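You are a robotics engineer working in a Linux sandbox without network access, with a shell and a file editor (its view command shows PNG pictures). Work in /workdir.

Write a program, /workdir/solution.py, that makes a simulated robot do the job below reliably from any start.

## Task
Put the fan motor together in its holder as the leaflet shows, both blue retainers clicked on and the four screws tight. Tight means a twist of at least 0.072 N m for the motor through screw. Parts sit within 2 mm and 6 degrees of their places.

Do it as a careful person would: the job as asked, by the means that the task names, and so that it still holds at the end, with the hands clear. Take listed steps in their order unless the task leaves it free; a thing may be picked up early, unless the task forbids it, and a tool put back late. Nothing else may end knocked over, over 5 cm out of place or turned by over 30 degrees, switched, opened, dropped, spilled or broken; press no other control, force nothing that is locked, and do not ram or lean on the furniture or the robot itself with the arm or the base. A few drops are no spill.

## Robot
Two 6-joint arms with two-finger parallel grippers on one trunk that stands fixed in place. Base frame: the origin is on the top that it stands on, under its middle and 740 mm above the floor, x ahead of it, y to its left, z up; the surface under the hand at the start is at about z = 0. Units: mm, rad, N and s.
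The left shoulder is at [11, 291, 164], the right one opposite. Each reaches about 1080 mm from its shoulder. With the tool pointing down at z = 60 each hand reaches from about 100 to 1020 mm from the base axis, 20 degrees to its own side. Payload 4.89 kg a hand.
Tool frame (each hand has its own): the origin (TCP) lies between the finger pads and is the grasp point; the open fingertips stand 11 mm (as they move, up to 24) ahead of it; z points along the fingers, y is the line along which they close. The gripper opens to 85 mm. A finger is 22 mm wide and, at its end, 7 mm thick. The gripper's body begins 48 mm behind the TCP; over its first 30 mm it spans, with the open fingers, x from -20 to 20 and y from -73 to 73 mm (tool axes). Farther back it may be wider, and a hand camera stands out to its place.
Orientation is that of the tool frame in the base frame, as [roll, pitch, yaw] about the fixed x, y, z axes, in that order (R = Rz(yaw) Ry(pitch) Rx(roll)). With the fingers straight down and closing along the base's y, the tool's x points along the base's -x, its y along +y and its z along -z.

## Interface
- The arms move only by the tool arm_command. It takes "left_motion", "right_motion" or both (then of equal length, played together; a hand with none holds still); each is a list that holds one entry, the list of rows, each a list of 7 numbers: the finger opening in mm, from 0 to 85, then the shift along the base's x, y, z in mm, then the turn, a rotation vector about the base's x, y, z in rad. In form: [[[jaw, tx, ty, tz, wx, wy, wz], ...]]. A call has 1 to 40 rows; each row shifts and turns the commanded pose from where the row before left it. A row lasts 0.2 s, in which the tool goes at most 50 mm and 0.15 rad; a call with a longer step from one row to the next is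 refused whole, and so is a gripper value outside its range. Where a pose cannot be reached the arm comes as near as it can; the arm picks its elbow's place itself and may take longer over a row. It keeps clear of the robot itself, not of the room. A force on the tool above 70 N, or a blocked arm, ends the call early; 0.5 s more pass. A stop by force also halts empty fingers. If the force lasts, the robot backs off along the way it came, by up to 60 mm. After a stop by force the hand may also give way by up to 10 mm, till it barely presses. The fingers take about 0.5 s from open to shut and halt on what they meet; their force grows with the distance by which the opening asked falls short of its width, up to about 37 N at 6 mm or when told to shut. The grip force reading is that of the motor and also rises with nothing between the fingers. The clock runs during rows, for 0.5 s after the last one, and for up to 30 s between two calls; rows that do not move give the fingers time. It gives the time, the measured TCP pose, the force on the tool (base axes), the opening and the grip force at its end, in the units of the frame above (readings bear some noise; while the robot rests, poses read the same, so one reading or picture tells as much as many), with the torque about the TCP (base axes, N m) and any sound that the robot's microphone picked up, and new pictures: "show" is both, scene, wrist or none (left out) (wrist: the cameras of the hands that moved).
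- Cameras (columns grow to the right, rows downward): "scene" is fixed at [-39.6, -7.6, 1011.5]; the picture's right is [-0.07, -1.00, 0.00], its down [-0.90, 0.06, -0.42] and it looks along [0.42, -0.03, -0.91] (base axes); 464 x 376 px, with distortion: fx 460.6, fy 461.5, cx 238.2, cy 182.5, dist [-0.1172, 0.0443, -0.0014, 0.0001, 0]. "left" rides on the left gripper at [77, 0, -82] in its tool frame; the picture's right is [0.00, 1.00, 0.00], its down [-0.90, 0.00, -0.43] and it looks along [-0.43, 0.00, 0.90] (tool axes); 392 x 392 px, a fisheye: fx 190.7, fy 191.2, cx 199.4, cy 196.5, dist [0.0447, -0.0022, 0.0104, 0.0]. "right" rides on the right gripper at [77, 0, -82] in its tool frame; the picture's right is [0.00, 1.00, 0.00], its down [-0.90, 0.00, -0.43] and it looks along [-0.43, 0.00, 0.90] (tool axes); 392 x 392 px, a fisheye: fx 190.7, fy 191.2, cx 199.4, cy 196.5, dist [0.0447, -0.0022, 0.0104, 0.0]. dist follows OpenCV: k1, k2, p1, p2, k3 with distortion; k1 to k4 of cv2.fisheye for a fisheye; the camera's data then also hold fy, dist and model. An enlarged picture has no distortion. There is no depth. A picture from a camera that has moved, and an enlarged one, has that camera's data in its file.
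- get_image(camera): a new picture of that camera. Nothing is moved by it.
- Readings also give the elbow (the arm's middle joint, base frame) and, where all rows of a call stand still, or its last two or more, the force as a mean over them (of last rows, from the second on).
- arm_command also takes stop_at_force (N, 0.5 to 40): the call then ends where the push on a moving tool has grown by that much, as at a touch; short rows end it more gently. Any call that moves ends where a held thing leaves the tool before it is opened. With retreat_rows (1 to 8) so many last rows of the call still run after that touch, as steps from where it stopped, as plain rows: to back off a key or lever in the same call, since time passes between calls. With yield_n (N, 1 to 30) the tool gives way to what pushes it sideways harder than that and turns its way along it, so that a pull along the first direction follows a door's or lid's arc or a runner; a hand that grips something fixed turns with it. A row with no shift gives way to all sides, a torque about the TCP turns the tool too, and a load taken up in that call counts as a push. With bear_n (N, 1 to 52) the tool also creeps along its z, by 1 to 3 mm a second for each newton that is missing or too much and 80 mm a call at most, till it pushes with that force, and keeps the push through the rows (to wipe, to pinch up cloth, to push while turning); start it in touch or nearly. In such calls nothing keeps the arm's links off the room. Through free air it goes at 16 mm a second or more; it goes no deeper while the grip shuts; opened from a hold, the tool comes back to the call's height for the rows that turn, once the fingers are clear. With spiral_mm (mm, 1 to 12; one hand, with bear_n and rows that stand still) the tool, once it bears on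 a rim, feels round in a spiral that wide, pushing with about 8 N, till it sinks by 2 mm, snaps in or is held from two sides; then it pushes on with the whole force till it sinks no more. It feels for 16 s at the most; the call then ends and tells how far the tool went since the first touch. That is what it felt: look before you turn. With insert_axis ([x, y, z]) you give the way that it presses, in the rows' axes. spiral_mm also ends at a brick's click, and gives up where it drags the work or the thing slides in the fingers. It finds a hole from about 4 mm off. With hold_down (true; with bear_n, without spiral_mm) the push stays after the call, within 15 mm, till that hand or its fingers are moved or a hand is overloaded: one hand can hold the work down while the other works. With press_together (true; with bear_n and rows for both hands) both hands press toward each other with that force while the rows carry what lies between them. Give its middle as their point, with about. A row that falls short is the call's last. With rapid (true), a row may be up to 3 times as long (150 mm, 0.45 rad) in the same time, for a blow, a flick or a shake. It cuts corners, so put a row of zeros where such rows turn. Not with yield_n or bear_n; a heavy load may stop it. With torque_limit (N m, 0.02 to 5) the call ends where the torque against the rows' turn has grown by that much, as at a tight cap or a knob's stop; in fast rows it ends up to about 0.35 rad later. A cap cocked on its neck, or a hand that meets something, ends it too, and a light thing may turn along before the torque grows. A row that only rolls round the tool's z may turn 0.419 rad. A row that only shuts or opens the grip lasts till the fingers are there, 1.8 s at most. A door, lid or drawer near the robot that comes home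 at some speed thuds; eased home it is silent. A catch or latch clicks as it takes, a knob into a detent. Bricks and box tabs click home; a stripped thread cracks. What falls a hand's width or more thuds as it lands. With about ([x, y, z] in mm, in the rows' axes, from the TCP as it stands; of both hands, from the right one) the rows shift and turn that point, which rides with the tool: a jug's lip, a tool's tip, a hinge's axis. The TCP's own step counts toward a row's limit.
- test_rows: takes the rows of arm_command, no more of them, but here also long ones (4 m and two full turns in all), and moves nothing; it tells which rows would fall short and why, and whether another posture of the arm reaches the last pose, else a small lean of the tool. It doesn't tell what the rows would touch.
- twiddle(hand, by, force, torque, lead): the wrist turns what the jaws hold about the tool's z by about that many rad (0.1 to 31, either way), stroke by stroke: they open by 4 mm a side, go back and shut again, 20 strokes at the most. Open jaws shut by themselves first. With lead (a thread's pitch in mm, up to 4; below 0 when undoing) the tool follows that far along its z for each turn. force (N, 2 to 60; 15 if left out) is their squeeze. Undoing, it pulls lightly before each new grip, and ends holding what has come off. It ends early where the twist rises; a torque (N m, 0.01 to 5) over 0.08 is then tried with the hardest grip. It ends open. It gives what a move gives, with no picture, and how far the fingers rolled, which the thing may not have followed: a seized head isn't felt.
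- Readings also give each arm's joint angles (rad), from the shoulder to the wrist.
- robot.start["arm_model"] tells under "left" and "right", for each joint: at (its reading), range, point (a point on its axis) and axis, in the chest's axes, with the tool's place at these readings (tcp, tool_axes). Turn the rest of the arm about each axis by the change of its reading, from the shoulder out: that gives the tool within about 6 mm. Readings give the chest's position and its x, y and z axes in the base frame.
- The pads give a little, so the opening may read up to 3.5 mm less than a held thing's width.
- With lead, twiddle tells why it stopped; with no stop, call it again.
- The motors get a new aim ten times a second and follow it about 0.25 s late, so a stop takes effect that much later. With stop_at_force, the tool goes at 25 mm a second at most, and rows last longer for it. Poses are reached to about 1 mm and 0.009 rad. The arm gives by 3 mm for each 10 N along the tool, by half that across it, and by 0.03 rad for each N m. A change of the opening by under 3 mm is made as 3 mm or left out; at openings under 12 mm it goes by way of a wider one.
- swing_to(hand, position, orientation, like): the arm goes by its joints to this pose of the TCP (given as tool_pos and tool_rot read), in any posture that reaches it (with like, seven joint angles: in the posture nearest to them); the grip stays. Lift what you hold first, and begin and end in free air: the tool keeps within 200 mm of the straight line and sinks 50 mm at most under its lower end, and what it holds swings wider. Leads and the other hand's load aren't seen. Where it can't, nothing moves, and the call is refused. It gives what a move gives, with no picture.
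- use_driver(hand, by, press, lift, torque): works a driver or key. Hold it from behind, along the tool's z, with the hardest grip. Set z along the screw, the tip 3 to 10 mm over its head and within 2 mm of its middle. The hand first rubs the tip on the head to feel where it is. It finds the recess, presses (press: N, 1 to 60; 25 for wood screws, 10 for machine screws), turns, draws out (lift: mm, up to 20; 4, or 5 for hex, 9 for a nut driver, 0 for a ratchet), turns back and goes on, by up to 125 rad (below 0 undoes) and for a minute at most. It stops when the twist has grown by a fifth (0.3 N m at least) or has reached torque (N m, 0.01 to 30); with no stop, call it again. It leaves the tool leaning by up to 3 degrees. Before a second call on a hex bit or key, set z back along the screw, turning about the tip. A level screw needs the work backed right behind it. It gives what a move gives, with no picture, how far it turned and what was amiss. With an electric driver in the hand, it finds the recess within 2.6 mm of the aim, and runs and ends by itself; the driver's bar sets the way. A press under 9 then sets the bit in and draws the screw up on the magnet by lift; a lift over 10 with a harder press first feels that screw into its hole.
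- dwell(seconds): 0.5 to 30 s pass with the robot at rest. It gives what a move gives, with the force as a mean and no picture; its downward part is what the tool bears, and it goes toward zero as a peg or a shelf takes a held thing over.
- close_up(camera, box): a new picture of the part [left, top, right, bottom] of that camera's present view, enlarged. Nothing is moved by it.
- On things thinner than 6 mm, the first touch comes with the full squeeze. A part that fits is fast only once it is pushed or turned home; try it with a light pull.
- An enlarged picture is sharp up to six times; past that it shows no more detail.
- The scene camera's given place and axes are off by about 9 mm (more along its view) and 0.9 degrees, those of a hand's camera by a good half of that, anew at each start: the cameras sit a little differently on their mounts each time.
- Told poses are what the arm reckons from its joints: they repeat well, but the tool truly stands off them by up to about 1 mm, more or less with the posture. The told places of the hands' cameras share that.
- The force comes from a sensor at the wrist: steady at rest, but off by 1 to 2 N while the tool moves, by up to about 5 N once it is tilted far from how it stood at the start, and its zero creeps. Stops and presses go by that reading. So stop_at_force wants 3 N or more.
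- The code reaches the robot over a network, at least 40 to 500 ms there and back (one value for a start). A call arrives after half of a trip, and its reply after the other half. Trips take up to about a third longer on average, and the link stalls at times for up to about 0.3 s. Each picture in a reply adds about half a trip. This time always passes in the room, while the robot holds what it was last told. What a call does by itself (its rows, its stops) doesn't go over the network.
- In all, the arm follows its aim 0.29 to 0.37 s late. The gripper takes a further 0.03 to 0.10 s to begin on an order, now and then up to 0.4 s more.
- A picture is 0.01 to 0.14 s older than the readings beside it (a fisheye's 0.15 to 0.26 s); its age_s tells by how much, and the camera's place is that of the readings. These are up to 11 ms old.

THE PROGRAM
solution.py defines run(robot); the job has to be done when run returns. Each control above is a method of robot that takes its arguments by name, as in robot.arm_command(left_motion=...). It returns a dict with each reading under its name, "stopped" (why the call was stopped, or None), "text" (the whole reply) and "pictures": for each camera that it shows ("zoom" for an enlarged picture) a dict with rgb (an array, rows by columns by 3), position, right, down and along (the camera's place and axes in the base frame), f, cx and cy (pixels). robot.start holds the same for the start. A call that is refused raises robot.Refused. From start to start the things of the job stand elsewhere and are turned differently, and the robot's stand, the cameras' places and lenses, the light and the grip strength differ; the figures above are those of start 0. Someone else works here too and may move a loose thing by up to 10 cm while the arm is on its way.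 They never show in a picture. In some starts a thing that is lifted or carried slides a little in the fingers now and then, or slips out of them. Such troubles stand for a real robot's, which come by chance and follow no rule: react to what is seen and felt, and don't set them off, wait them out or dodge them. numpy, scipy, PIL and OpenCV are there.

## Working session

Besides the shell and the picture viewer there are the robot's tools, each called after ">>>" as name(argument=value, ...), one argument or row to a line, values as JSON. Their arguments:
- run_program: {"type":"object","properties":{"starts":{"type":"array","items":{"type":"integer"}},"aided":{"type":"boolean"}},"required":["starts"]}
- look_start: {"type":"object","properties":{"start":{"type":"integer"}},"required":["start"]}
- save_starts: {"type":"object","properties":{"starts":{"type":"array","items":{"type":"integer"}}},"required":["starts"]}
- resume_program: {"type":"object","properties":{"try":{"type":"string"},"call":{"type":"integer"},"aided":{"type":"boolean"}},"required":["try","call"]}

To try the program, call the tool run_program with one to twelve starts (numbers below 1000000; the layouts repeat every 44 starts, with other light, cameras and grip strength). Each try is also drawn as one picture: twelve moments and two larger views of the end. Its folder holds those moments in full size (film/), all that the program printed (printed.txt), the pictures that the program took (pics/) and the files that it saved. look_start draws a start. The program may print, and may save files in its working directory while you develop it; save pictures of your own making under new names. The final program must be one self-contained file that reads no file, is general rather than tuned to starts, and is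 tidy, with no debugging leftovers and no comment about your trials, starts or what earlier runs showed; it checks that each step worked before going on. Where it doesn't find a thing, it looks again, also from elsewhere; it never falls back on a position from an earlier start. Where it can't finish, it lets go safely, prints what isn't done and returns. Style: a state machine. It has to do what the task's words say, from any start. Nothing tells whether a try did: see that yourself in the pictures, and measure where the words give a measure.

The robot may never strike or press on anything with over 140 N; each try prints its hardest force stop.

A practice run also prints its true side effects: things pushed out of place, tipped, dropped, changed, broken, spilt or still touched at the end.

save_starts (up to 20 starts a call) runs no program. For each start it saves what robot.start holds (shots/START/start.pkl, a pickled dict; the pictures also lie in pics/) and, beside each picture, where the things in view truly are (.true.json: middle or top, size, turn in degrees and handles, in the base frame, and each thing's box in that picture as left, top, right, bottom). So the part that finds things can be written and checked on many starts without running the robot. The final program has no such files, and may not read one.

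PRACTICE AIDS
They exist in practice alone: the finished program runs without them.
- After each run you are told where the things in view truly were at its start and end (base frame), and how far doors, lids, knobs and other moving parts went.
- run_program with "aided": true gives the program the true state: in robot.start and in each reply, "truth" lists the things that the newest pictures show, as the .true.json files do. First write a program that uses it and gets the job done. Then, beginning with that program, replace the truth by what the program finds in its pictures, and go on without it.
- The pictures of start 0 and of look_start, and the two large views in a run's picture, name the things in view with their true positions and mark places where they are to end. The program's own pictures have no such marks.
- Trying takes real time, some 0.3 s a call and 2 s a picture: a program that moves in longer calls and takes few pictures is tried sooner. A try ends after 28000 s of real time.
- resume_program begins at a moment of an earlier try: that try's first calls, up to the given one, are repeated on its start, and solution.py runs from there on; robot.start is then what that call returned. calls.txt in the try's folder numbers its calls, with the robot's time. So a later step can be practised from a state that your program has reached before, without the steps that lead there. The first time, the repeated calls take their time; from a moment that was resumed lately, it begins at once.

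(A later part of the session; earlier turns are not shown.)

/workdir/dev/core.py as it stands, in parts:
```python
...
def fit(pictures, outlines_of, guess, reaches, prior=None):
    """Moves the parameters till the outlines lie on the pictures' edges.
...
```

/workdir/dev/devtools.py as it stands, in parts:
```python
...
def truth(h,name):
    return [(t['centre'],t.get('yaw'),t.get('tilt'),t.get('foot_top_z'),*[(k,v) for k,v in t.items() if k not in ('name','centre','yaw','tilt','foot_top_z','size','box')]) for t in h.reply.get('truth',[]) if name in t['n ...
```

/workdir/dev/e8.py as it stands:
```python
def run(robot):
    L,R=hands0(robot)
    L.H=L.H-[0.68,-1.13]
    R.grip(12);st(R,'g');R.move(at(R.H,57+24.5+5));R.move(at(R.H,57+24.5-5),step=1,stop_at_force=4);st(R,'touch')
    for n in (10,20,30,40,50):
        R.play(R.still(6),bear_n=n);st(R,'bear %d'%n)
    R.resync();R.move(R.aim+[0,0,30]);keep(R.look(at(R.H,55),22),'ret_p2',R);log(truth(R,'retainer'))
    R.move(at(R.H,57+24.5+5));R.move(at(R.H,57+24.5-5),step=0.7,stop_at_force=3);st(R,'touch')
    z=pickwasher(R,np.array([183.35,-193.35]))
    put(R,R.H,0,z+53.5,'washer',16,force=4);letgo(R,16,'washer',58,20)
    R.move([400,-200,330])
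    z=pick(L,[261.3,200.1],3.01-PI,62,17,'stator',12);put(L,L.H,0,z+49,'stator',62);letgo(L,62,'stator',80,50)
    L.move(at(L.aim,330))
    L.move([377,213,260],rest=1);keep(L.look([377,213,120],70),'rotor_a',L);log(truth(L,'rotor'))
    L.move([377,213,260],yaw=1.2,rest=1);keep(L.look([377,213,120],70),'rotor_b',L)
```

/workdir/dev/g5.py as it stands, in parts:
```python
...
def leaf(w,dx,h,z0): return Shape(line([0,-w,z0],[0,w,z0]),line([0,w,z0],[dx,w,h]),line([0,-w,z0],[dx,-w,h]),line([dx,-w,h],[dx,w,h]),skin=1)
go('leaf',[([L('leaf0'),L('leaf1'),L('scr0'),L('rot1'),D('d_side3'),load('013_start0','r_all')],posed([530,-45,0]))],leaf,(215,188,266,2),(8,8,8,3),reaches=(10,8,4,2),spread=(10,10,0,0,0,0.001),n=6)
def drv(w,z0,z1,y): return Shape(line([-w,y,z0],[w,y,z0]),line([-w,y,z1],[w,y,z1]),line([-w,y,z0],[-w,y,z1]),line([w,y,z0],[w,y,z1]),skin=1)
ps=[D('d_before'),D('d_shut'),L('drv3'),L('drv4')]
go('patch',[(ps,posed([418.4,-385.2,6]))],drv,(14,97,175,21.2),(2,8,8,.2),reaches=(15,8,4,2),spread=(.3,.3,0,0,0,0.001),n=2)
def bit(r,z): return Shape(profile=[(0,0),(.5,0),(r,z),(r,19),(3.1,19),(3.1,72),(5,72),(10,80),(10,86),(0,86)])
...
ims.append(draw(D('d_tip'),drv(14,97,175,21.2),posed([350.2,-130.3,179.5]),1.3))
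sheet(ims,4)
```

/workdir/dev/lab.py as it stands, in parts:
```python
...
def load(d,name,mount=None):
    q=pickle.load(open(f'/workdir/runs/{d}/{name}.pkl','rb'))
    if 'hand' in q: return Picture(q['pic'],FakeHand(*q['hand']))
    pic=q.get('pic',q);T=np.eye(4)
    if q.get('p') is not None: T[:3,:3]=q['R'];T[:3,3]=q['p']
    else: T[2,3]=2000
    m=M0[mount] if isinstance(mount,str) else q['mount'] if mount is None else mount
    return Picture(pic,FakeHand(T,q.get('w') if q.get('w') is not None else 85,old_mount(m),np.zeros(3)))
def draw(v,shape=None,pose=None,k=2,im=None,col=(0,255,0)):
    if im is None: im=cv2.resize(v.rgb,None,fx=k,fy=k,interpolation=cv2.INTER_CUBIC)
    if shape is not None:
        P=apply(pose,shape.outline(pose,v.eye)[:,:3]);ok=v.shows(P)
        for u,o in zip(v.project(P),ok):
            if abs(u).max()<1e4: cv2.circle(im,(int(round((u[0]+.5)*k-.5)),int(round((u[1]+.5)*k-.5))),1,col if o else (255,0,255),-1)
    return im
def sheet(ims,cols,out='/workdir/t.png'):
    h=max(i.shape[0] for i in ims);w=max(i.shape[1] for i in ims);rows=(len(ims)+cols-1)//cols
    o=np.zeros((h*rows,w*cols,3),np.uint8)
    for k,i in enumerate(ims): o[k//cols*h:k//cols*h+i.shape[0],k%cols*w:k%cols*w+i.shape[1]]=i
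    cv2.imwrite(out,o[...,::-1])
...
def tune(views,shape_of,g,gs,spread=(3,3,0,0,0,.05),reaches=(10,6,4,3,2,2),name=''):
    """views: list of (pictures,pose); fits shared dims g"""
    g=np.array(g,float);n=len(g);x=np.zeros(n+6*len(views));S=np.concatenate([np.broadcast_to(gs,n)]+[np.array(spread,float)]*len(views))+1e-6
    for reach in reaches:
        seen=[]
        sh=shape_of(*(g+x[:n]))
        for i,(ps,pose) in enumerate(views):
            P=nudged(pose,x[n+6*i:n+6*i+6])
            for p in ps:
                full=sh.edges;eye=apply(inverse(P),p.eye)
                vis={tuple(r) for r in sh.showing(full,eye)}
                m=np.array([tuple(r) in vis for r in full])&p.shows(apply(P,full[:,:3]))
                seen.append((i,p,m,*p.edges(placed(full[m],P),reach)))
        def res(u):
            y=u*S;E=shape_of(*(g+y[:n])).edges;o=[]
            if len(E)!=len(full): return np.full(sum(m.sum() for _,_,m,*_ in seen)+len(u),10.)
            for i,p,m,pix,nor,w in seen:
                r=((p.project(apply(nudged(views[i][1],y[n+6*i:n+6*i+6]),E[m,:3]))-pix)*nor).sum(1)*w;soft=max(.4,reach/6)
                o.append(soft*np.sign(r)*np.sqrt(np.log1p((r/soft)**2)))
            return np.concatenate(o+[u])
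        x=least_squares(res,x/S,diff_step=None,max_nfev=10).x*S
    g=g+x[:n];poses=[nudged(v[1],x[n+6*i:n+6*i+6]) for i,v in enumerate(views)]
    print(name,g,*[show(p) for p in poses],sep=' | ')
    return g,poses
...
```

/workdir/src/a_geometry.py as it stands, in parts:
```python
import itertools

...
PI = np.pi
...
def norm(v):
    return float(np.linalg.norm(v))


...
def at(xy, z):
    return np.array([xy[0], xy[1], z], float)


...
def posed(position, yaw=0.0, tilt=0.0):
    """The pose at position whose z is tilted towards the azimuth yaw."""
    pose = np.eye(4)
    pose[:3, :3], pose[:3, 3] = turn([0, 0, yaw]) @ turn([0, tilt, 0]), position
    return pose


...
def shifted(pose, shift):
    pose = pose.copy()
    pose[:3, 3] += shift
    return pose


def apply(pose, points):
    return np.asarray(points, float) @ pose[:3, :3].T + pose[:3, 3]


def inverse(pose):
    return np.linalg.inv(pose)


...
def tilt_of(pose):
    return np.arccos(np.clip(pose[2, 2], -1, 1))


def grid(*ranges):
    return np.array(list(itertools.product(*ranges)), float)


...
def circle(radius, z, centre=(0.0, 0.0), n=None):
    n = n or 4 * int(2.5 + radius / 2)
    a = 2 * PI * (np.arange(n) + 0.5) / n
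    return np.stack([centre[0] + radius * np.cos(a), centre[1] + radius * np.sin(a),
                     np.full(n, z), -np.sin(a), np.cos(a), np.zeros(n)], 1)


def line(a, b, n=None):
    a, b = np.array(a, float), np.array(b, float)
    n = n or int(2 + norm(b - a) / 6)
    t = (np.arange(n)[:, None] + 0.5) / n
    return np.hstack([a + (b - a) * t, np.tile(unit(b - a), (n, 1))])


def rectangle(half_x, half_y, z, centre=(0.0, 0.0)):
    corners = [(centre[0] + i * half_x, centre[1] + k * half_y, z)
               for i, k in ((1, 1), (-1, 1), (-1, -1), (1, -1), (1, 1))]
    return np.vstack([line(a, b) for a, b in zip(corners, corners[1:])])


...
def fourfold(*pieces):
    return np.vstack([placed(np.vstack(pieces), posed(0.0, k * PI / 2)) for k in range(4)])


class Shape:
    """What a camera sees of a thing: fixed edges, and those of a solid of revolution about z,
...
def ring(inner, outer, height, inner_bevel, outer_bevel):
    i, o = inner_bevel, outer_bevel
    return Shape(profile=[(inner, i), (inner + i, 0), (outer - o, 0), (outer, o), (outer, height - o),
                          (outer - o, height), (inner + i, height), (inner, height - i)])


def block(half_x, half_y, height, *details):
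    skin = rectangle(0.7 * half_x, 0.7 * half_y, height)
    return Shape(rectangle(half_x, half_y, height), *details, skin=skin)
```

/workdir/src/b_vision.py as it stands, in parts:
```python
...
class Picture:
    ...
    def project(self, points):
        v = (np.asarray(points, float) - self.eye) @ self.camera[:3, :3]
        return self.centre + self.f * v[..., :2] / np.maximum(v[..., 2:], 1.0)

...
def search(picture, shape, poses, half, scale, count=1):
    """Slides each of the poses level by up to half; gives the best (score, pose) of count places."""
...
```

View /workdir/t.png

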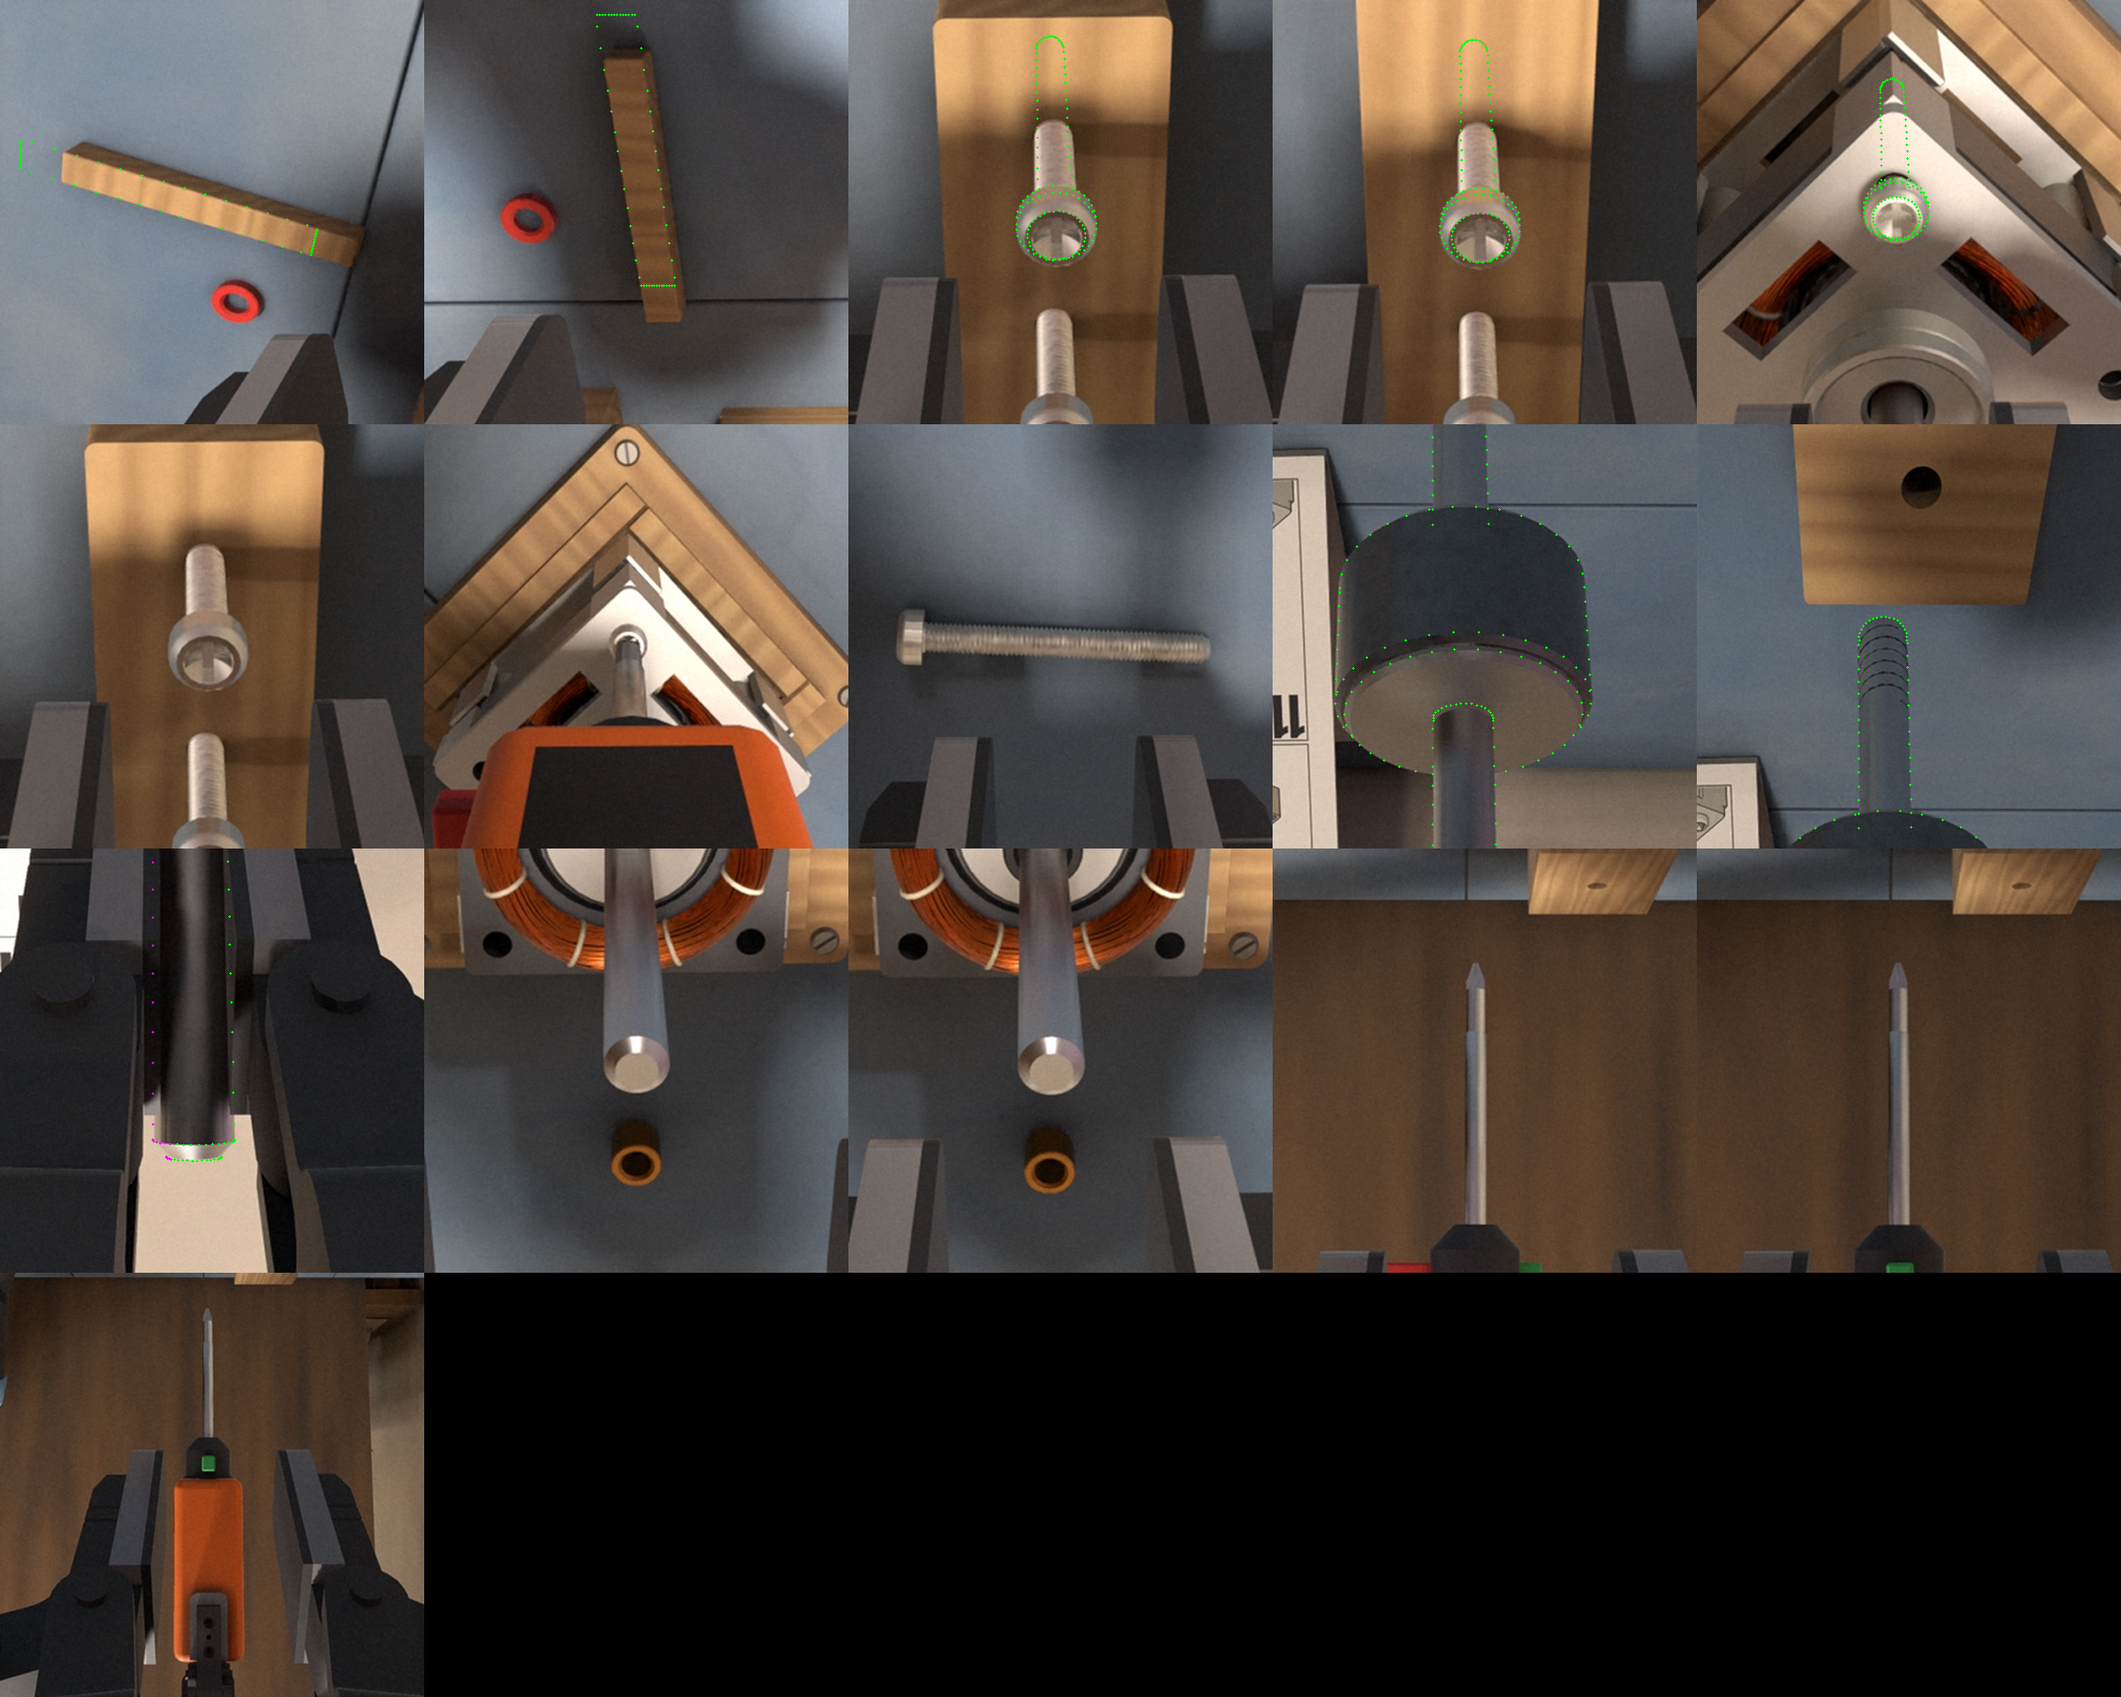

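```bash
cd /workdir/dev && sed -i 's/^                seen.append((i,p,m/                if m.any(): seen.append((i,p,m/' lab.py && sed -i "s/,D('d_side3'),load/,load/; s/1\.3)/1.0)/g; s/sheet(ims,4)/sheet(ims,4,'\/workdir\/t.png')/" g5.py && python3 g5.py
```

```text
stick | [44.92  5.49  8.52] | [ 305.29 -310.14    0.  ] yaw 0.0 tilt 0.0 az 180
leaf | [209.2  181.87 266.06   6.59] | [529.96 -42.17   0.  ] yaw -0.0 tilt 0.0 az 135
patch | [ 13.05 107.24 175.68  21.18] | [ 418.98 -385.25    6.  ] yaw -0.0 tilt 0.0 az -5
bit | [2.45 4.45] | [ 351.5  -131.04  180.68] yaw -0.0 tilt 0.2 az -99
```

View /workdir/t.png

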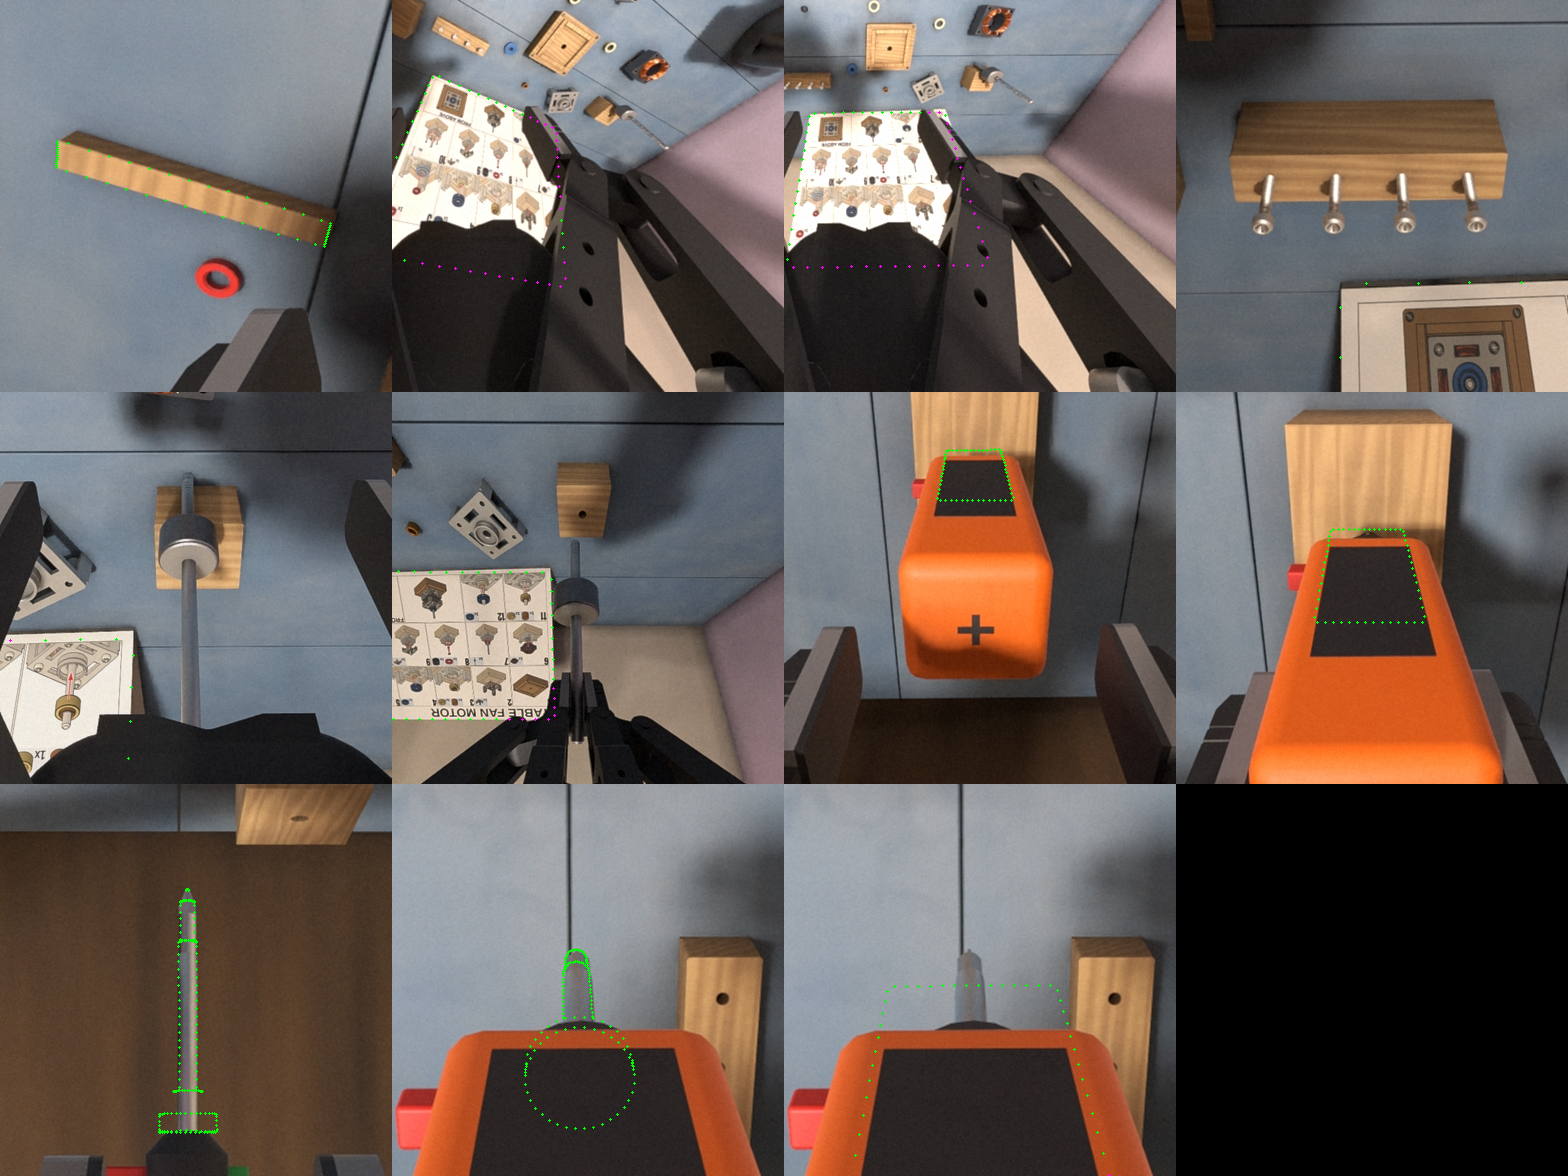

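```bash
cd /workdir/dev && sed -i "s/(14,97,175,21.2)/(13,118,186,21.2)/" g5.py && python3 g5.py | grep patch
cat > ../src/c_things.py <<'E'


# ---------------------------------------------------------------- the things of the job
# A thing's frame has its origin in the middle of its foot and z along its axis.

@dataclass(eq=False)
class Kind:
    """A sort of thing. boxes: (half x, half y, bottom, top) of what it fills; period: its symmetry
    about z (0: round); tint: bounds on its redness, yellowness and brightness against the table;
    rests: the (tilt, height of its origin) in which it may lie, the usual ones first."""
    name: str
    shape: Shape
    boxes: list
    count: int = 1
    period: float = 0.0
    tint: tuple = ((-9, -9, -9), (9, 9, 9))
    rests: tuple = ((0.0, 0.0),)
    usual: int = 1
    fixed: bool = False

    @property
    def height(self):
        return max(box[3] for box in self.boxes)

    @property
    def radius(self):
        return max(max(box[:2]) for box in self.boxes)

    @property
    def span(self):
        """The radius of the ball round its middle that holds it."""
        return max(np.hypot(*box[:2]) if self.period else np.hypot(box[0], self.height / 2)
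                   for box in self.boxes)


@dataclass(eq=False)
class Thing:
    kind: Kind
    pose: np.ndarray
    score: float = 1.0

    @property
    def middle(self):
        return apply(self.pose, [0, 0, self.kind.height / 2])

    def distance(self, points):
        """How far the points are from the thing (below 0 inside)."""
        p, nearest = apply(inverse(self.pose), points), np.inf
        for half_x, half_y, bottom, top in self.kind.boxes:
            level = (np.abs(p[..., :2]) - (half_x, half_y) if self.kind.period
                     else np.linalg.norm(p[..., :2], axis=-1, keepdims=True) - half_x)
            out = np.concatenate([level, np.maximum(bottom - p[..., 2:], p[..., 2:] - top)], -1)
            nearest = np.minimum(nearest, np.linalg.norm(np.maximum(out, 0), axis=-1)
                                 + np.minimum(out.max(-1), 0))
        return nearest


def ring_kind(name, shape, count, tint):
    radius, height = shape.profile.max(0)
    rests = [(t, radius * np.sin(t)) for t in np.radians([0, 90, 25, 45, 65])]
    return Kind(name, shape, [(radius, radius, 0, height)], count, tint=tint, rests=rests)


def boss(top):
    """The bearing cup of an end shield; it has edges of its own at the rim and the hole alone."""
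    profile = [(4.75, top - 15), (15, top - 15), (15, top - 0.45), (14.55, top), (13.2, top),
               (12.5, top - 0.8), (12.5, top - 5), (5.7, top - 5), (4.75, top - 5.9)]
    return dict(profile=profile, hidden=[profile[k] for k in (0, 1, 3, 5, 6)])


def plate(z, half_edge):
    return line([34, -half_edge, z], [34, half_edge, z]), rectangle(4, 11, z, (23, 0))


HOLES = 24.5 * np.array([[1, 1], [-1, -1], [-1, 1], [1, -1]])
SCREW_PLACES = np.array([[0, y, 4] for y in (45, 15, -15, -45)], float)
WOOD = ((0.15, 0.3, -1.2), (1.1, 1.3, 9))
GREY = ((-0.2, -0.2, -9), (0.55, 0.65, 9))

HOLDER = Kind("holder", block(55, 55, 30, circle(5.85, 30, n=32), fourfold(circle(3.6, 30.2, (49, 49)))),
              [(55, 55, 0, 31), (44, 44, 0, 35)], period=PI / 2, tint=WOOD, fixed=True)
SCREW_BLOCK = Kind("screw block", block(15, 62, 32), [(15, 62, 0, 32)], period=PI, tint=WOOD, fixed=True)
ROTOR_STAND = Kind("rotor stand", block(28, 28, 40, circle(4.3, 40)), [(28, 28, 0, 40)],
                   period=PI / 2, tint=WOOD, fixed=True)
DRIVER_STAND = Kind("driver stand", block(35, 53, 69.5, circle(5.4, 69.5)), [(35, 53, 0, 70)],
                    period=PI, tint=WOOD, fixed=True)
BATTEN = Kind("batten", block(45, 5.5, 9), [(45, 6, 0, 10)], period=PI, tint=WOOD, fixed=True)
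LEAFLET = Kind("leaflet", block(210, 0.1, 0), [(1, 213, 0, 324)], period=2 * PI, fixed=True)

REAR_SHIELD = Kind("rear end shield", Shape(
    fourfold(*plate(4, 16), circle(5.9, 29.8, HOLES[0]), circle(2.35, 29.3, HOLES[0])), **boss(15)),
    [(34, 34, 0, 34)], period=PI / 2, tint=GREY)
FRONT_SHIELD = Kind("front end shield", Shape(
    fourfold(*plate(24.1, 28), circle(2.75, 24.1, HOLES[0])), **boss(35)),
    [(34, 34, 0, 24.5), (15, 15, 0, 35)], period=PI / 2, tint=GREY)
WINDING = [(19.5, 31), (28, 31), (28, 37), (25.5, 41), (22, 41), (19.5, 37)]
STATOR = Kind("stator", Shape(
    fourfold(line([31, -26, 30.6], [31, 26, 30.6]), circle(2.8, 30.6, HOLES[0])),
    profile=WINDING, hidden=WINDING, skin=circle(24, 41.5)),
    [(31, 31, 0, 31), (28, 28, 0, 42)], period=PI / 2, tint=((0.55, 0.2, -9), (9, 9, 9)))
ROTOR = Kind("rotor", Shape(profile=[(0, 0), (2.7, 0), (4, 1.4), (4, 53.1), (17, 53.1), (17, 71.7), (15.8, 73.2),
                                     (4, 73.2), (4, 154.6), (2.7, 156), (0, 156)]),
             [(4, 4, 0, 156), (17, 17, 53, 73.5)], tint=GREY, usual=2,
             rests=[(PI / 2, 17), (np.radians(98.5), 27.2), (np.radians(77), 4),
                    *((t, 4 * np.sin(t)) for t in np.radians([7, 20, 35, 50, 65]))])
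SCREW_HEAD = [(2.1, 47.7), (4.5, 47.7), (4.5, 50.4), (3.3, 52), (0, 52)]
SCREW = Kind("screw", Shape(profile=[(0, 0), (1.5, 0), (2.1, 0.6), *SCREW_HEAD]),
             [(2.1, 2.1, 0, 52), (4.5, 4.5, 47.7, 52)], 4, tint=GREY, rests=[(np.radians(87.2), 2.1)])
RETAINER = ring_kind("retainer", Shape(profile=[
    (13, 0), (15, 0), (15, 9.05), (14.55, 9.5), (10.5, 9.5), (10.5, 10.6), (10.1, 11), (8.9, 11), (8.5, 10.4),
    (8.5, 9.5), (5.5, 9.5), (4.75, 8.7), (4.75, 8), (5.3, 7.5), (13, 7.5)],
    hidden=[(14.55, 9.5), (10.5, 9.5), (10.1, 11), (8.9, 11), (8.5, 9.5), (5.5, 9.5)]),
    2, ((-9, -9, -9), (-0.1, -0.05, 9)))
BUSH = ring_kind("bush", ring(4.25, 7, 12, 0.9, 0.45), 2, ((0.3, 0.45, -1.5), (1.2, 9, 0.6)))
FELT = ring_kind("felt ring", ring(7.4, 12, 10, 0.8, 0.45), 2, ((0.1, 0.35, -0.2), (0.7, 9, 9)))
WASHER = ring_kind("washer", ring(4.3, 8, 4, 0.8, 0.4), 2, ((0.45, -0.2, -9), (9, 0.6, 9)))
SLEEVE = ring_kind("sleeve", ring(4.3, 7, 10, 0.8, 0.4), 1, ((-0.2, -0.2, -9), (0.45, 0.45, -0.15)))

FIXTURES = [DRIVER_STAND, SCREW_BLOCK, ROTOR_STAND, BATTEN]
LOOSE = [STATOR, FRONT_SHIELD, REAR_SHIELD, ROTOR, RETAINER, FELT, WASHER, BUSH, SLEEVE]


def resting_poses(kind, rests, scale):
    """The ways the kind may lie, each with its middle over the origin."""
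    poses = []
    for tilt, z in rests:
        reach = kind.span * (1 if kind.period else np.sin(tilt))
        period = (kind.period or 2 * PI) if tilt == 0 else 2 * PI
        yaws = [0.0] if kind.fixed or reach == 0 else np.arange(0, period, min(3.2 * scale / reach, 0.5))
        for yaw in yaws:
            pose = posed([0, 0, z], yaw, tilt)
            poses.append(shifted(pose, -at(Thing(kind, pose).middle, 0)))
    return poses


def on_table(kind, pose):
    """How far a thing that lies about like pose may be off it: along x, y, z, then turned."""
    if tilt_of(pose) < 0.01:
        return 3, 3, 0, 0, 0, (0.005 if kind.fixed else 0.1 if kind.period else 0)
    return 3, 3, 0.5, 0.03, 0.03, 0.1


def spot(picture, kind, centre, half, rests, count=1):
    """The likeliest things of the kind whose middle is within half of centre."""
    scale = np.clip(kind.span / 24, 0.7, 2.4)
    poses = [shifted(pose, at(centre, 0)) for pose in resting_poses(kind, rests, scale)]
    things = []
    for score, pose in search(picture, kind.shape, poses, half + scale, scale, count):
        if score > 0.2:
            pose, share = fit([picture], kind.shape, pose, on_table(kind, pose), reach=2 * scale)
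            tint = picture.tint(kind.shape, pose)
            things.append(Thing(kind, pose, (score + share) / 2))
            things[-1].debug = score, share, tint, ((tint > kind.tint[0]) & (tint < kind.tint[1])).all(), picture
    return things
E
sed -i 's/^import itertools$/import itertools\nfrom dataclasses import dataclass/' ../src/a_geometry.py
cat > s1.py <<'E'
exec(open('/workdir/dev/lab.py').read())
import json
NAME={'rear end shield':REAR_SHIELD,'wound stator':STATOR,'front end shield':FRONT_SHIELD,'motor rotor':ROTOR,'black spacer sleeve':SLEEVE,'oil felt ring':FELT,'bronze bush':BUSH,'red thrust washer':WASHER,'blue bearing retainer':RETAINER}
out={}
for s in map(int,sys.argv[1:]):
    d='020_start%d'%s;T=pickle.load(open(f'../runs/{d}/truth.pkl','rb'));t0=time.time();C=[]
    for x in (150,325,500):
        for y in (-380,-190,0,190,380):
            p=load(d,f'v_{x}_{y}',np.zeros(6))
            for k in [HOLDER]+FIXTURES+LOOSE:
                cells,half=([(0,0)],95) if k.fixed or k.span<25 and 0 else (grid([-46,46],[-48,48]),48)
                for c in cells:
                    C+=spot(p,k,np.array([x,y])+c,half,k.rests[:k.usual],2 if k.span<25 else 1)
    print('start',s,'time %.1f'%(time.time()-t0))
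    for k in [HOLDER]+FIXTURES+LOOSE:
        tr=[np.array(t['centre']) for t in T if NAME.get(t['name']) is k]
        for c in C:
            if c.kind is k: c.true=any(norm(c.middle[:2]-t[:2])<13 for t in tr)
    out[s]=[(c.kind.name,c.pose,c.middle,c.true,*c.debug[:4]) for c in C],[(NAME[t['name']].name,t['centre'],t['tilt']) for t in T if t['name'] in NAME]
    pickle.dump(out[s],open('cand%d.pkl'%s,'wb'))
E
export OMP_NUM_THREADS=1 OPENBLAS_NUM_THREADS=1; (python3 s1.py 0 1 2 3 4 & python3 s1.py 5 6 7 8 9; wait)
```

```text
patch | [ 13.21 124.76 189.55  21.12] | [ 419.13 -385.38    6.  ] yaw -0.0 tilt 0.0 az -21
start 5 time 13.4
start 6 time 13.4
start 7 time 13.7
start 8 time 13.8
start 9 time 13.8
start 0 time 13.5
start 1 time 14.0
start 2 time 13.8
start 3 time 14.3
start 4 time 14.2
```

```bash
cd /workdir/dev && cat > s2.py <<'E'
import pickle,numpy as np
np.set_printoptions(precision=2,suppress=True,linewidth=200)
D={s:pickle.load(open('cand%d.pkl'%s,'rb')) for s in range(10)}
for name in ['holder','driver stand','screw block','rotor stand','batten']:
    print(name)
    rows=[]
    for s,(C,T) in D.items():
        c=sorted([c for c in C if c[0]==name and c[7]],key=lambda c:-(c[4]+c[5]))
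        o=[k for k in c if np.hypot(*(k[2]-c[0][2])[:2])>20]
        rows.append(c[0][6] if c else np.zeros(3))
        print('  ',s,*(['%s %.2f %.2f'%(k[2][:2].round(),k[4],k[5]) for k in c[:1]+o[:1]]),end=';')
    print('\n  tint',np.min(rows,0),np.max(rows,0))
for name in ['stator','front end shield','rear end shield','rotor','retainer','felt ring','washer','bush','sleeve']:
    best=[];false=[];miss=[]
    for s,(C,T) in D.items():
        for n,c,tilt in T:
            if n!=name: continue
            k=[k for k in C if k[0]==name and np.hypot(*(k[2]-c)[:2])<13]
            if k: k=max(k,key=lambda k:k[4]+k[5]);best.append([k[4],k[5],*k[6]])
            if not k or not k[7]: miss.append((s,c,tilt,k and k[6]))
        f=[k for k in C if k[0]==name and not k[3] and k[7] and k[2][0]<520]
        f=[k for k in f if all(np.hypot(*(k[2]-c)[:2])>35 for n,c,_ in T if 'shield' in n or n=='stator') or 'shield' in name]
        if f: k=max(f,key=lambda k:k[4]+k[5]);false.append('%d:%s %.2f %.2f'%(s,k[2][:2].round(),k[4],k[5]))
    best=np.array(best);print(name,'min',best.min(0),'med',np.median(best,0),'max',best.max(0),'\n  miss',miss,'\n  false',*false)
E
python3 s2.py
```

```text
holder
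   0 [320. -28.] 0.64 0.37;   1 [268. -28.] 0.82 0.58 [ 354. -387.] 0.26 0.22;   2 [313. -21.] 0.74 0.85 [ 468. -378.] 0.21 0.18;   3 [270. -21.] 0.79 0.38 [ 433. -469.] 0.22 0.21;   4 [326.  20.] 0.74 0.94;   5 [322.  73.] 0.76 0.78 [ 417. -298.] 0.26 0.16;   6 [264. -77.] 0.74 0.49;   7 [317. -17.] 0.68 0.65;   8 [326. -28.] 0.71 0.50;   9 [321. -22.] 0.72 0.44 [ 480. -384.] 0.21 0.19;
  tint [0.31 0.4  0.12] [0.33 0.42 0.17]
driver stand
   0 [322. -25.] 0.56 0.38 [ 422. -389.] 0.49 0.40;   1 [ 368. -389.] 0.53 0.62 [275. -24.] 0.58 0.34;   2 [ 413. -380.] 0.41 0.49 [316. -17.] 0.44 0.37;   3 [ 498. -221.] 0.59 0.46 [ 371. -383.] 0.48 0.44;   4 [ 425. -340.] 0.62 0.55 [328.  13.] 0.48 0.39;   5 [ 421. -288.] 0.45 0.67 [320.  64.] 0.60 0.34;   6 [ 366. -438.] 0.68 0.50 [ 495. -223.] 0.57 0.47;   7 [ 419. -375.] 0.40 0.40 [315. -21.] 0.45 0.28;   8 [328. -31.] 0.42 0.52 [ 425. -384.] 0.53 0.28;   9 [ 421. -385.] 0.46 0.47 [319. -20.] 0.53 0.30;
  tint [ 0.31  0.35 -0.3 ] [0.34 0.41 0.17]
screw block
   0 [ 412. -235.] 0.91 0.76 [ 409. -398.] 0.62 0.62;   1 [ 359. -237.] 0.94 0.88 [228. -35.] 0.45 0.45;   2 [ 403. -230.] 0.91 1.00 [ 398. -386.] 0.59 0.49;   3 [ 362. -232.] 0.93 0.78 [318. -28.] 0.48 0.53;   4 [ 415. -190.] 0.88 1.00 [ 412. -340.] 0.55 0.64;   5 [ 412. -137.] 0.88 1.00 [ 408. -284.] 0.53 0.69;   6 [ 355. -287.] 0.78 1.00 [312. -82.] 0.49 0.39;   7 [ 405. -226.] 0.82 0.52 [ 405. -388.] 0.57 0.35;   8 [ 414. -240.] 0.88 0.88 [ 411. -390.] 0.53 0.50;   9 [ 413. -231.] 0.88 0.69 [ 407. -392.] 0.62 0.66;
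  tint [0.32 0.4  0.08] [0.34 0.43 0.16]
rotor stand
   0 [406. 220.] 0.70 0.81 [ 443. -363.] 0.44 0.33;   1 [347. 220.] 0.95 1.00 [190. 126.] 0.50 0.31;   2 [413. 227.] 0.94 1.00 [ 429. -351.] 0.39 0.40;   3 [354. 217.] 0.94 0.98 [ 387. -354.] 0.46 0.34;   4 [412. 271.] 0.96 0.97 [ 424. -314.] 0.42 0.40;   5 [404. 317.] 0.93 0.40 [561. -63.] 0.59 0.60;   6 [356. 175.] 0.94 1.00 [ 380. -421.] 0.50 0.38;   7 [414. 224.] 0.93 0.97 [513. -55.] 0.57 0.69;   8 [407. 225.] 0.94 0.92 [350.  -3.] 0.37 0.45;   9 [399. 224.] 0.94 1.00 [ 419. -356.] 0.37 0.44;
  tint [0.31 0.42 0.2 ] [0.35 0.44 0.3 ]
batten
   0 [ 304. -314.] 0.90 0.93 [315.  25.] 0.73 0.49;   1 [ 253. -313.] 0.88 0.97 [252.  24.] 0.71 0.52;   2 [ 299. -304.] 0.88 0.95 [300.  31.] 0.70 0.82;   3 [ 254. -306.] 0.91 0.92 [264. -75.] 0.69 0.49;   4 [ 311. -264.] 0.84 0.90 [323. -29.] 0.72 0.49;   5 [ 306. -213.] 0.89 1.00 [320. 107.] 0.85 0.49;   6 [ 249. -362.] 0.92 1.00 [ 247. -116.] 0.75 0.55;   7 [ 304. -303.] 0.89 0.68 [303.  34.] 0.72 0.70;   8 [ 310. -312.] 0.78 0.80 [316.  23.] 0.72 0.76;   9 [ 306. -308.] 0.88 0.93 [308.  31.] 0.73 0.59;
  tint [0.3  0.37 0.07] [0.32 0.39 0.11]
stator min [ 0.5   0.52  0.72  0.54 -1.12] med [ 0.71  0.66  0.78  0.68 -0.89] max [ 0.82  0.91  0.83  0.8  -0.66] 
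  miss [] 
  false 0:[ 439. -438.] 0.22 0.14 1:[ 393. -420.] 0.30 0.17 2:[ 415. -412.] 0.24 0.24 3:[ 396. -409.] 0.30 0.07 4:[ 509. -374.] 0.32 0.15 5:[ 503. -276.] 0.29 0.14 7:[ 447. -428.] 0.22 0.09 8:[ 429. -422.] 0.24 0.16 9:[ 438. -428.] 0.22 0.17
front end shield min [0.68 0.54 0.1  0.09 0.24] med [0.72 0.71 0.12 0.12 0.42] max [0.8  0.85 0.15 0.16 0.54] 
  miss [] 
  false 0:[165. -10.] 0.58 0.49 1:[ 412. -116.] 0.51 0.39 2:[330. 291.] 0.59 0.50 3:[134. 266.] 0.42 0.38 4:[313. 158.] 0.60 0.41 5:[467.  56.] 0.51 0.46 6:[151.  30.] 0.52 0.44 7:[363.  87.] 0.56 0.54 8:[378. 138.] 0.51 0.37 9:[ 467. -102.] 0.52 0.44
rear end shield min [ 0.49  0.54  0.1   0.12 -0.54] med [0.54 0.79 0.13 0.14 0.29] max [0.66 0.89 0.15 0.15 0.5 ] 
  miss [] 
  false 0:[262. 198.] 0.36 0.27 1:[204. 260.] 0.42 0.37 2:[169. 219.] 0.42 0.38 3:[218. 307.] 0.48 0.37 4:[135. 247.] 0.39 0.33 5:[232. 330.] 0.51 0.33 6:[253. 140.] 0.42 0.30 7:[202. 216.] 0.47 0.37 8:[433. 310.] 0.44 0.41 9:[208. 135.] 0.42 0.35
rotor min [ 0.41  0.36  0.07  0.05 -0.5 ] med [ 0.46  0.46  0.1   0.08 -0.34] max [ 0.49  0.57  0.14  0.1  -0.07] 
  miss [(0, [377.0, 213.0, 78.0], 7, []), (8, [215.0, 215.0, 17.0], 90, [])] 
  false 0:[343.   5.] 0.38 0.46 1:[235.   4.] 0.38 0.40 2:[339.  11.] 0.44 0.55 3:[295. -83.] 0.41 0.36 4:[348. -40.] 0.42 0.41 5:[354.  14.] 0.40 0.44 6:[355.   9.] 0.35 0.70 7:[329.  14.] 0.41 0.44 8:[225. 226.] 0.46 0.47 9:[345. -85.] 0.43 0.39
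retainer min [ 0.55  0.42 -0.28 -0.28 -0.24] med [ 0.65  0.63 -0.17 -0.22 -0.1 ] max [ 0.75  0.76 -0.02 -0.09  0.12] 
  miss [(1, [267.0, 65.0, 5.0], 0, array([-0.07, -0.15, -0.02])), (3, [176.0, -206.0, 5.0], 0, array([-0.05, -0.13, -0.01])), (5, [252.0, 200.0, 5.0], 0, array([-0.03, -0.11,  0.08])), (5, [241.0, 32.0, 5.0], 0, array([-0.02, -0.09,  0.12])), (6, [276.0, -243.0, 5.0], 0, array([-0.02, -0.09,  0.06]))] 
  false 1:[ 397. -416.] 0.22 0.15 3:[ 402. -407.] 0.21 0.15 9:[ 159. -312.] 0.64 0.58
felt ring min [ 0.85  0.64  0.17  0.38 -0.11] med [0.9  0.75 0.19 0.4  0.19] max [0.94 0.85 0.22 0.44 0.33] 
  miss [] 
  false 0:[ 413. -293.] 0.30 0.42 1:[373. 237.] 0.29 0.24 2:[ 399. -284.] 0.31 0.38 3:[ 359. -287.] 0.28 0.40 4:[ 412. -243.] 0.27 0.36 5:[409. -87.] 0.29 0.36 6:[ 213. -115.] 0.22 0.44 7:[ 403. -281.] 0.33 0.40 8:[ 414. -292.] 0.29 0.42 9:[ 408. -288.] 0.34 0.36
washer min [ 0.49  0.58  0.52  0.08 -0.55] med [ 0.86  0.86  0.65  0.09 -0.32] max [ 0.91  0.98  0.86  0.11 -0.18] 
  miss [] 
  false 0:[ 420. -423.] 0.30 0.39 1:[ 348. -422.] 0.29 0.45 2:[ 407. -409.] 0.31 0.35 3:[ 353. -414.] 0.32 0.40 4:[406. 370.] 0.36 0.46 5:[ 418. -287.] 0.30 0.33 7:[ 416. -403.] 0.30 0.37 8:[ 423. -416.] 0.31 0.33 9:[ 415. -417.] 0.28 0.35
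bush min [ 0.77  0.67  0.21  0.41 -0.5 ] med [ 0.86  0.84  0.37  0.53 -0.25] max [ 0.91  0.97  0.45  0.58 -0.02] 
  miss [(5, [295.0, -59.0, 6.0], 0, array([ 0.29,  0.51, -0.02])), (7, [259.0, -264.0, 6.0], 0, array([ 0.21,  0.41, -0.11]))] 
  false 6:[ 358. -475.] 0.28 0.27
sleeve min [ 0.45  0.27  0.04  0.03 -0.67] med [ 0.68  0.66  0.09  0.07 -0.54] max [ 0.81  0.82  0.11  0.08 -0.38] 
  miss [] 
  false 0:[266.  91.] 0.73 0.39 1:[ 280. -192.] 0.71 0.53 2:[ 296. -431.] 0.69 0.54 3:[267. -20.] 0.88 0.35 4:[ 226. -313.] 0.65 0.51 5:[323.  78.] 0.76 0.36 6:[262. -81.] 0.80 0.30 7:[469. 108.] 0.69 0.50 8:[ 310. -274.] 0.74 0.61 9:[321. -24.] 0.73 0.43
```

```bash
cd /workdir/dev && cat > s3.py <<'E'
exec(open('/workdir/dev/lab.py').read())
ims=[]
for s in range(10):
    d='020_start%d'%s;T=pickle.load(open(f'../runs/{d}/truth.pkl','rb'))
    c=np.array([t['centre'] for t in T if 'rotor' in t['name']][0])
    x=min((150,325,500),key=lambda x:abs(x-c[0]));y=min((-380,-190,0,190,380),key=lambda y:abs(y-c[1]))
    p=load(d,f'v_{x}_{y}',np.zeros(6));o=[]
    for scale in (2.4,1.6,1.2):
        t0=time.time();poses=[shifted(q,at(c,0)+[20,-20,0]) for q in resting_poses(ROTOR,ROTOR.rests[:2] if s else ROTOR.rests[3:5],scale)]
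        sc,P=search(p,ROTOR.shape,poses,48,scale)[0];P,q=fit([p],ROTOR.shape,P,on_table(ROTOR,P),reach=2*scale)
        o.append('%.2f %.2f %s %.1fs'%(sc,q,(Thing(ROTOR,P).middle-c).round(),time.time()-t0))
    print(s,*o,sep=' | ')
    u=(p.project(c)*2).astype(int);im=np.pad(draw(p,ROTOR.shape,P,2),((200,200),(200,200),(0,0)));ims.append(im[u[1]:u[1]+400,u[0]:u[0]+400])
sheet(ims,5)
E
python3 s3.py
```

```text
0 | 0.57 0.45 [ 2.  1. -0.] 0.1s | 0.66 0.50 [-1.  2.  0.] 0.1s | 0.65 0.50 [1. 0. 0.] 0.2s
1 | 0.38 0.52 [ 1. -3. -1.] 0.2s | 0.41 0.48 [ 1. -4. -1.] 0.3s | 0.45 0.55 [ 1. -4. -1.] 0.6s
2 | 0.51 0.40 [1. 1. 0.] 0.2s | 0.51 0.41 [1. 1. 0.] 0.2s | 0.54 0.77 [-6.  5.  1.] 0.3s
3 | 0.39 0.65 [ 5.  4. -0.] 0.1s | 0.44 0.52 [ 3.  4. -0.] 0.2s | 0.45 0.66 [ 5.  4. -0.] 0.3s
4 | 0.47 0.51 [ 5. -7. -1.] 0.1s | 0.49 0.48 [ 5. -7. -1.] 0.2s | 0.50 0.50 [ 4. -6. -0.] 0.3s
5 | 0.51 0.35 [-1. -5.  1.] 0.1s | 0.56 0.40 [ 0. -1.  1.] 0.2s | 0.56 0.37 [ 0. -0.  1.] 0.3s
6 | 0.49 0.57 [-5.  1. -0.] 0.1s | 0.49 0.56 [-5.  1.  0.] 0.2s | 0.54 0.76 [-6.  0.  1.] 0.3s
7 | 0.48 0.52 [8. 3. 1.] 0.1s | 0.51 0.51 [8. 3. 0.] 0.2s | 0.53 0.50 [8. 3. 0.] 0.3s
8 | 0.44 0.48 [10. 11.  0.] 0.1s | 0.45 0.40 [ 8. 10. -0.] 0.2s | 0.48 0.50 [ 8. 11. -0.] 0.3s
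9 | 0.45 0.46 [-8.  4.  0.] 0.1s | 0.53 0.79 [-7.  5. -1.] 0.2s | 0.50 0.56 [-7.  6. -0.] 0.3s
```

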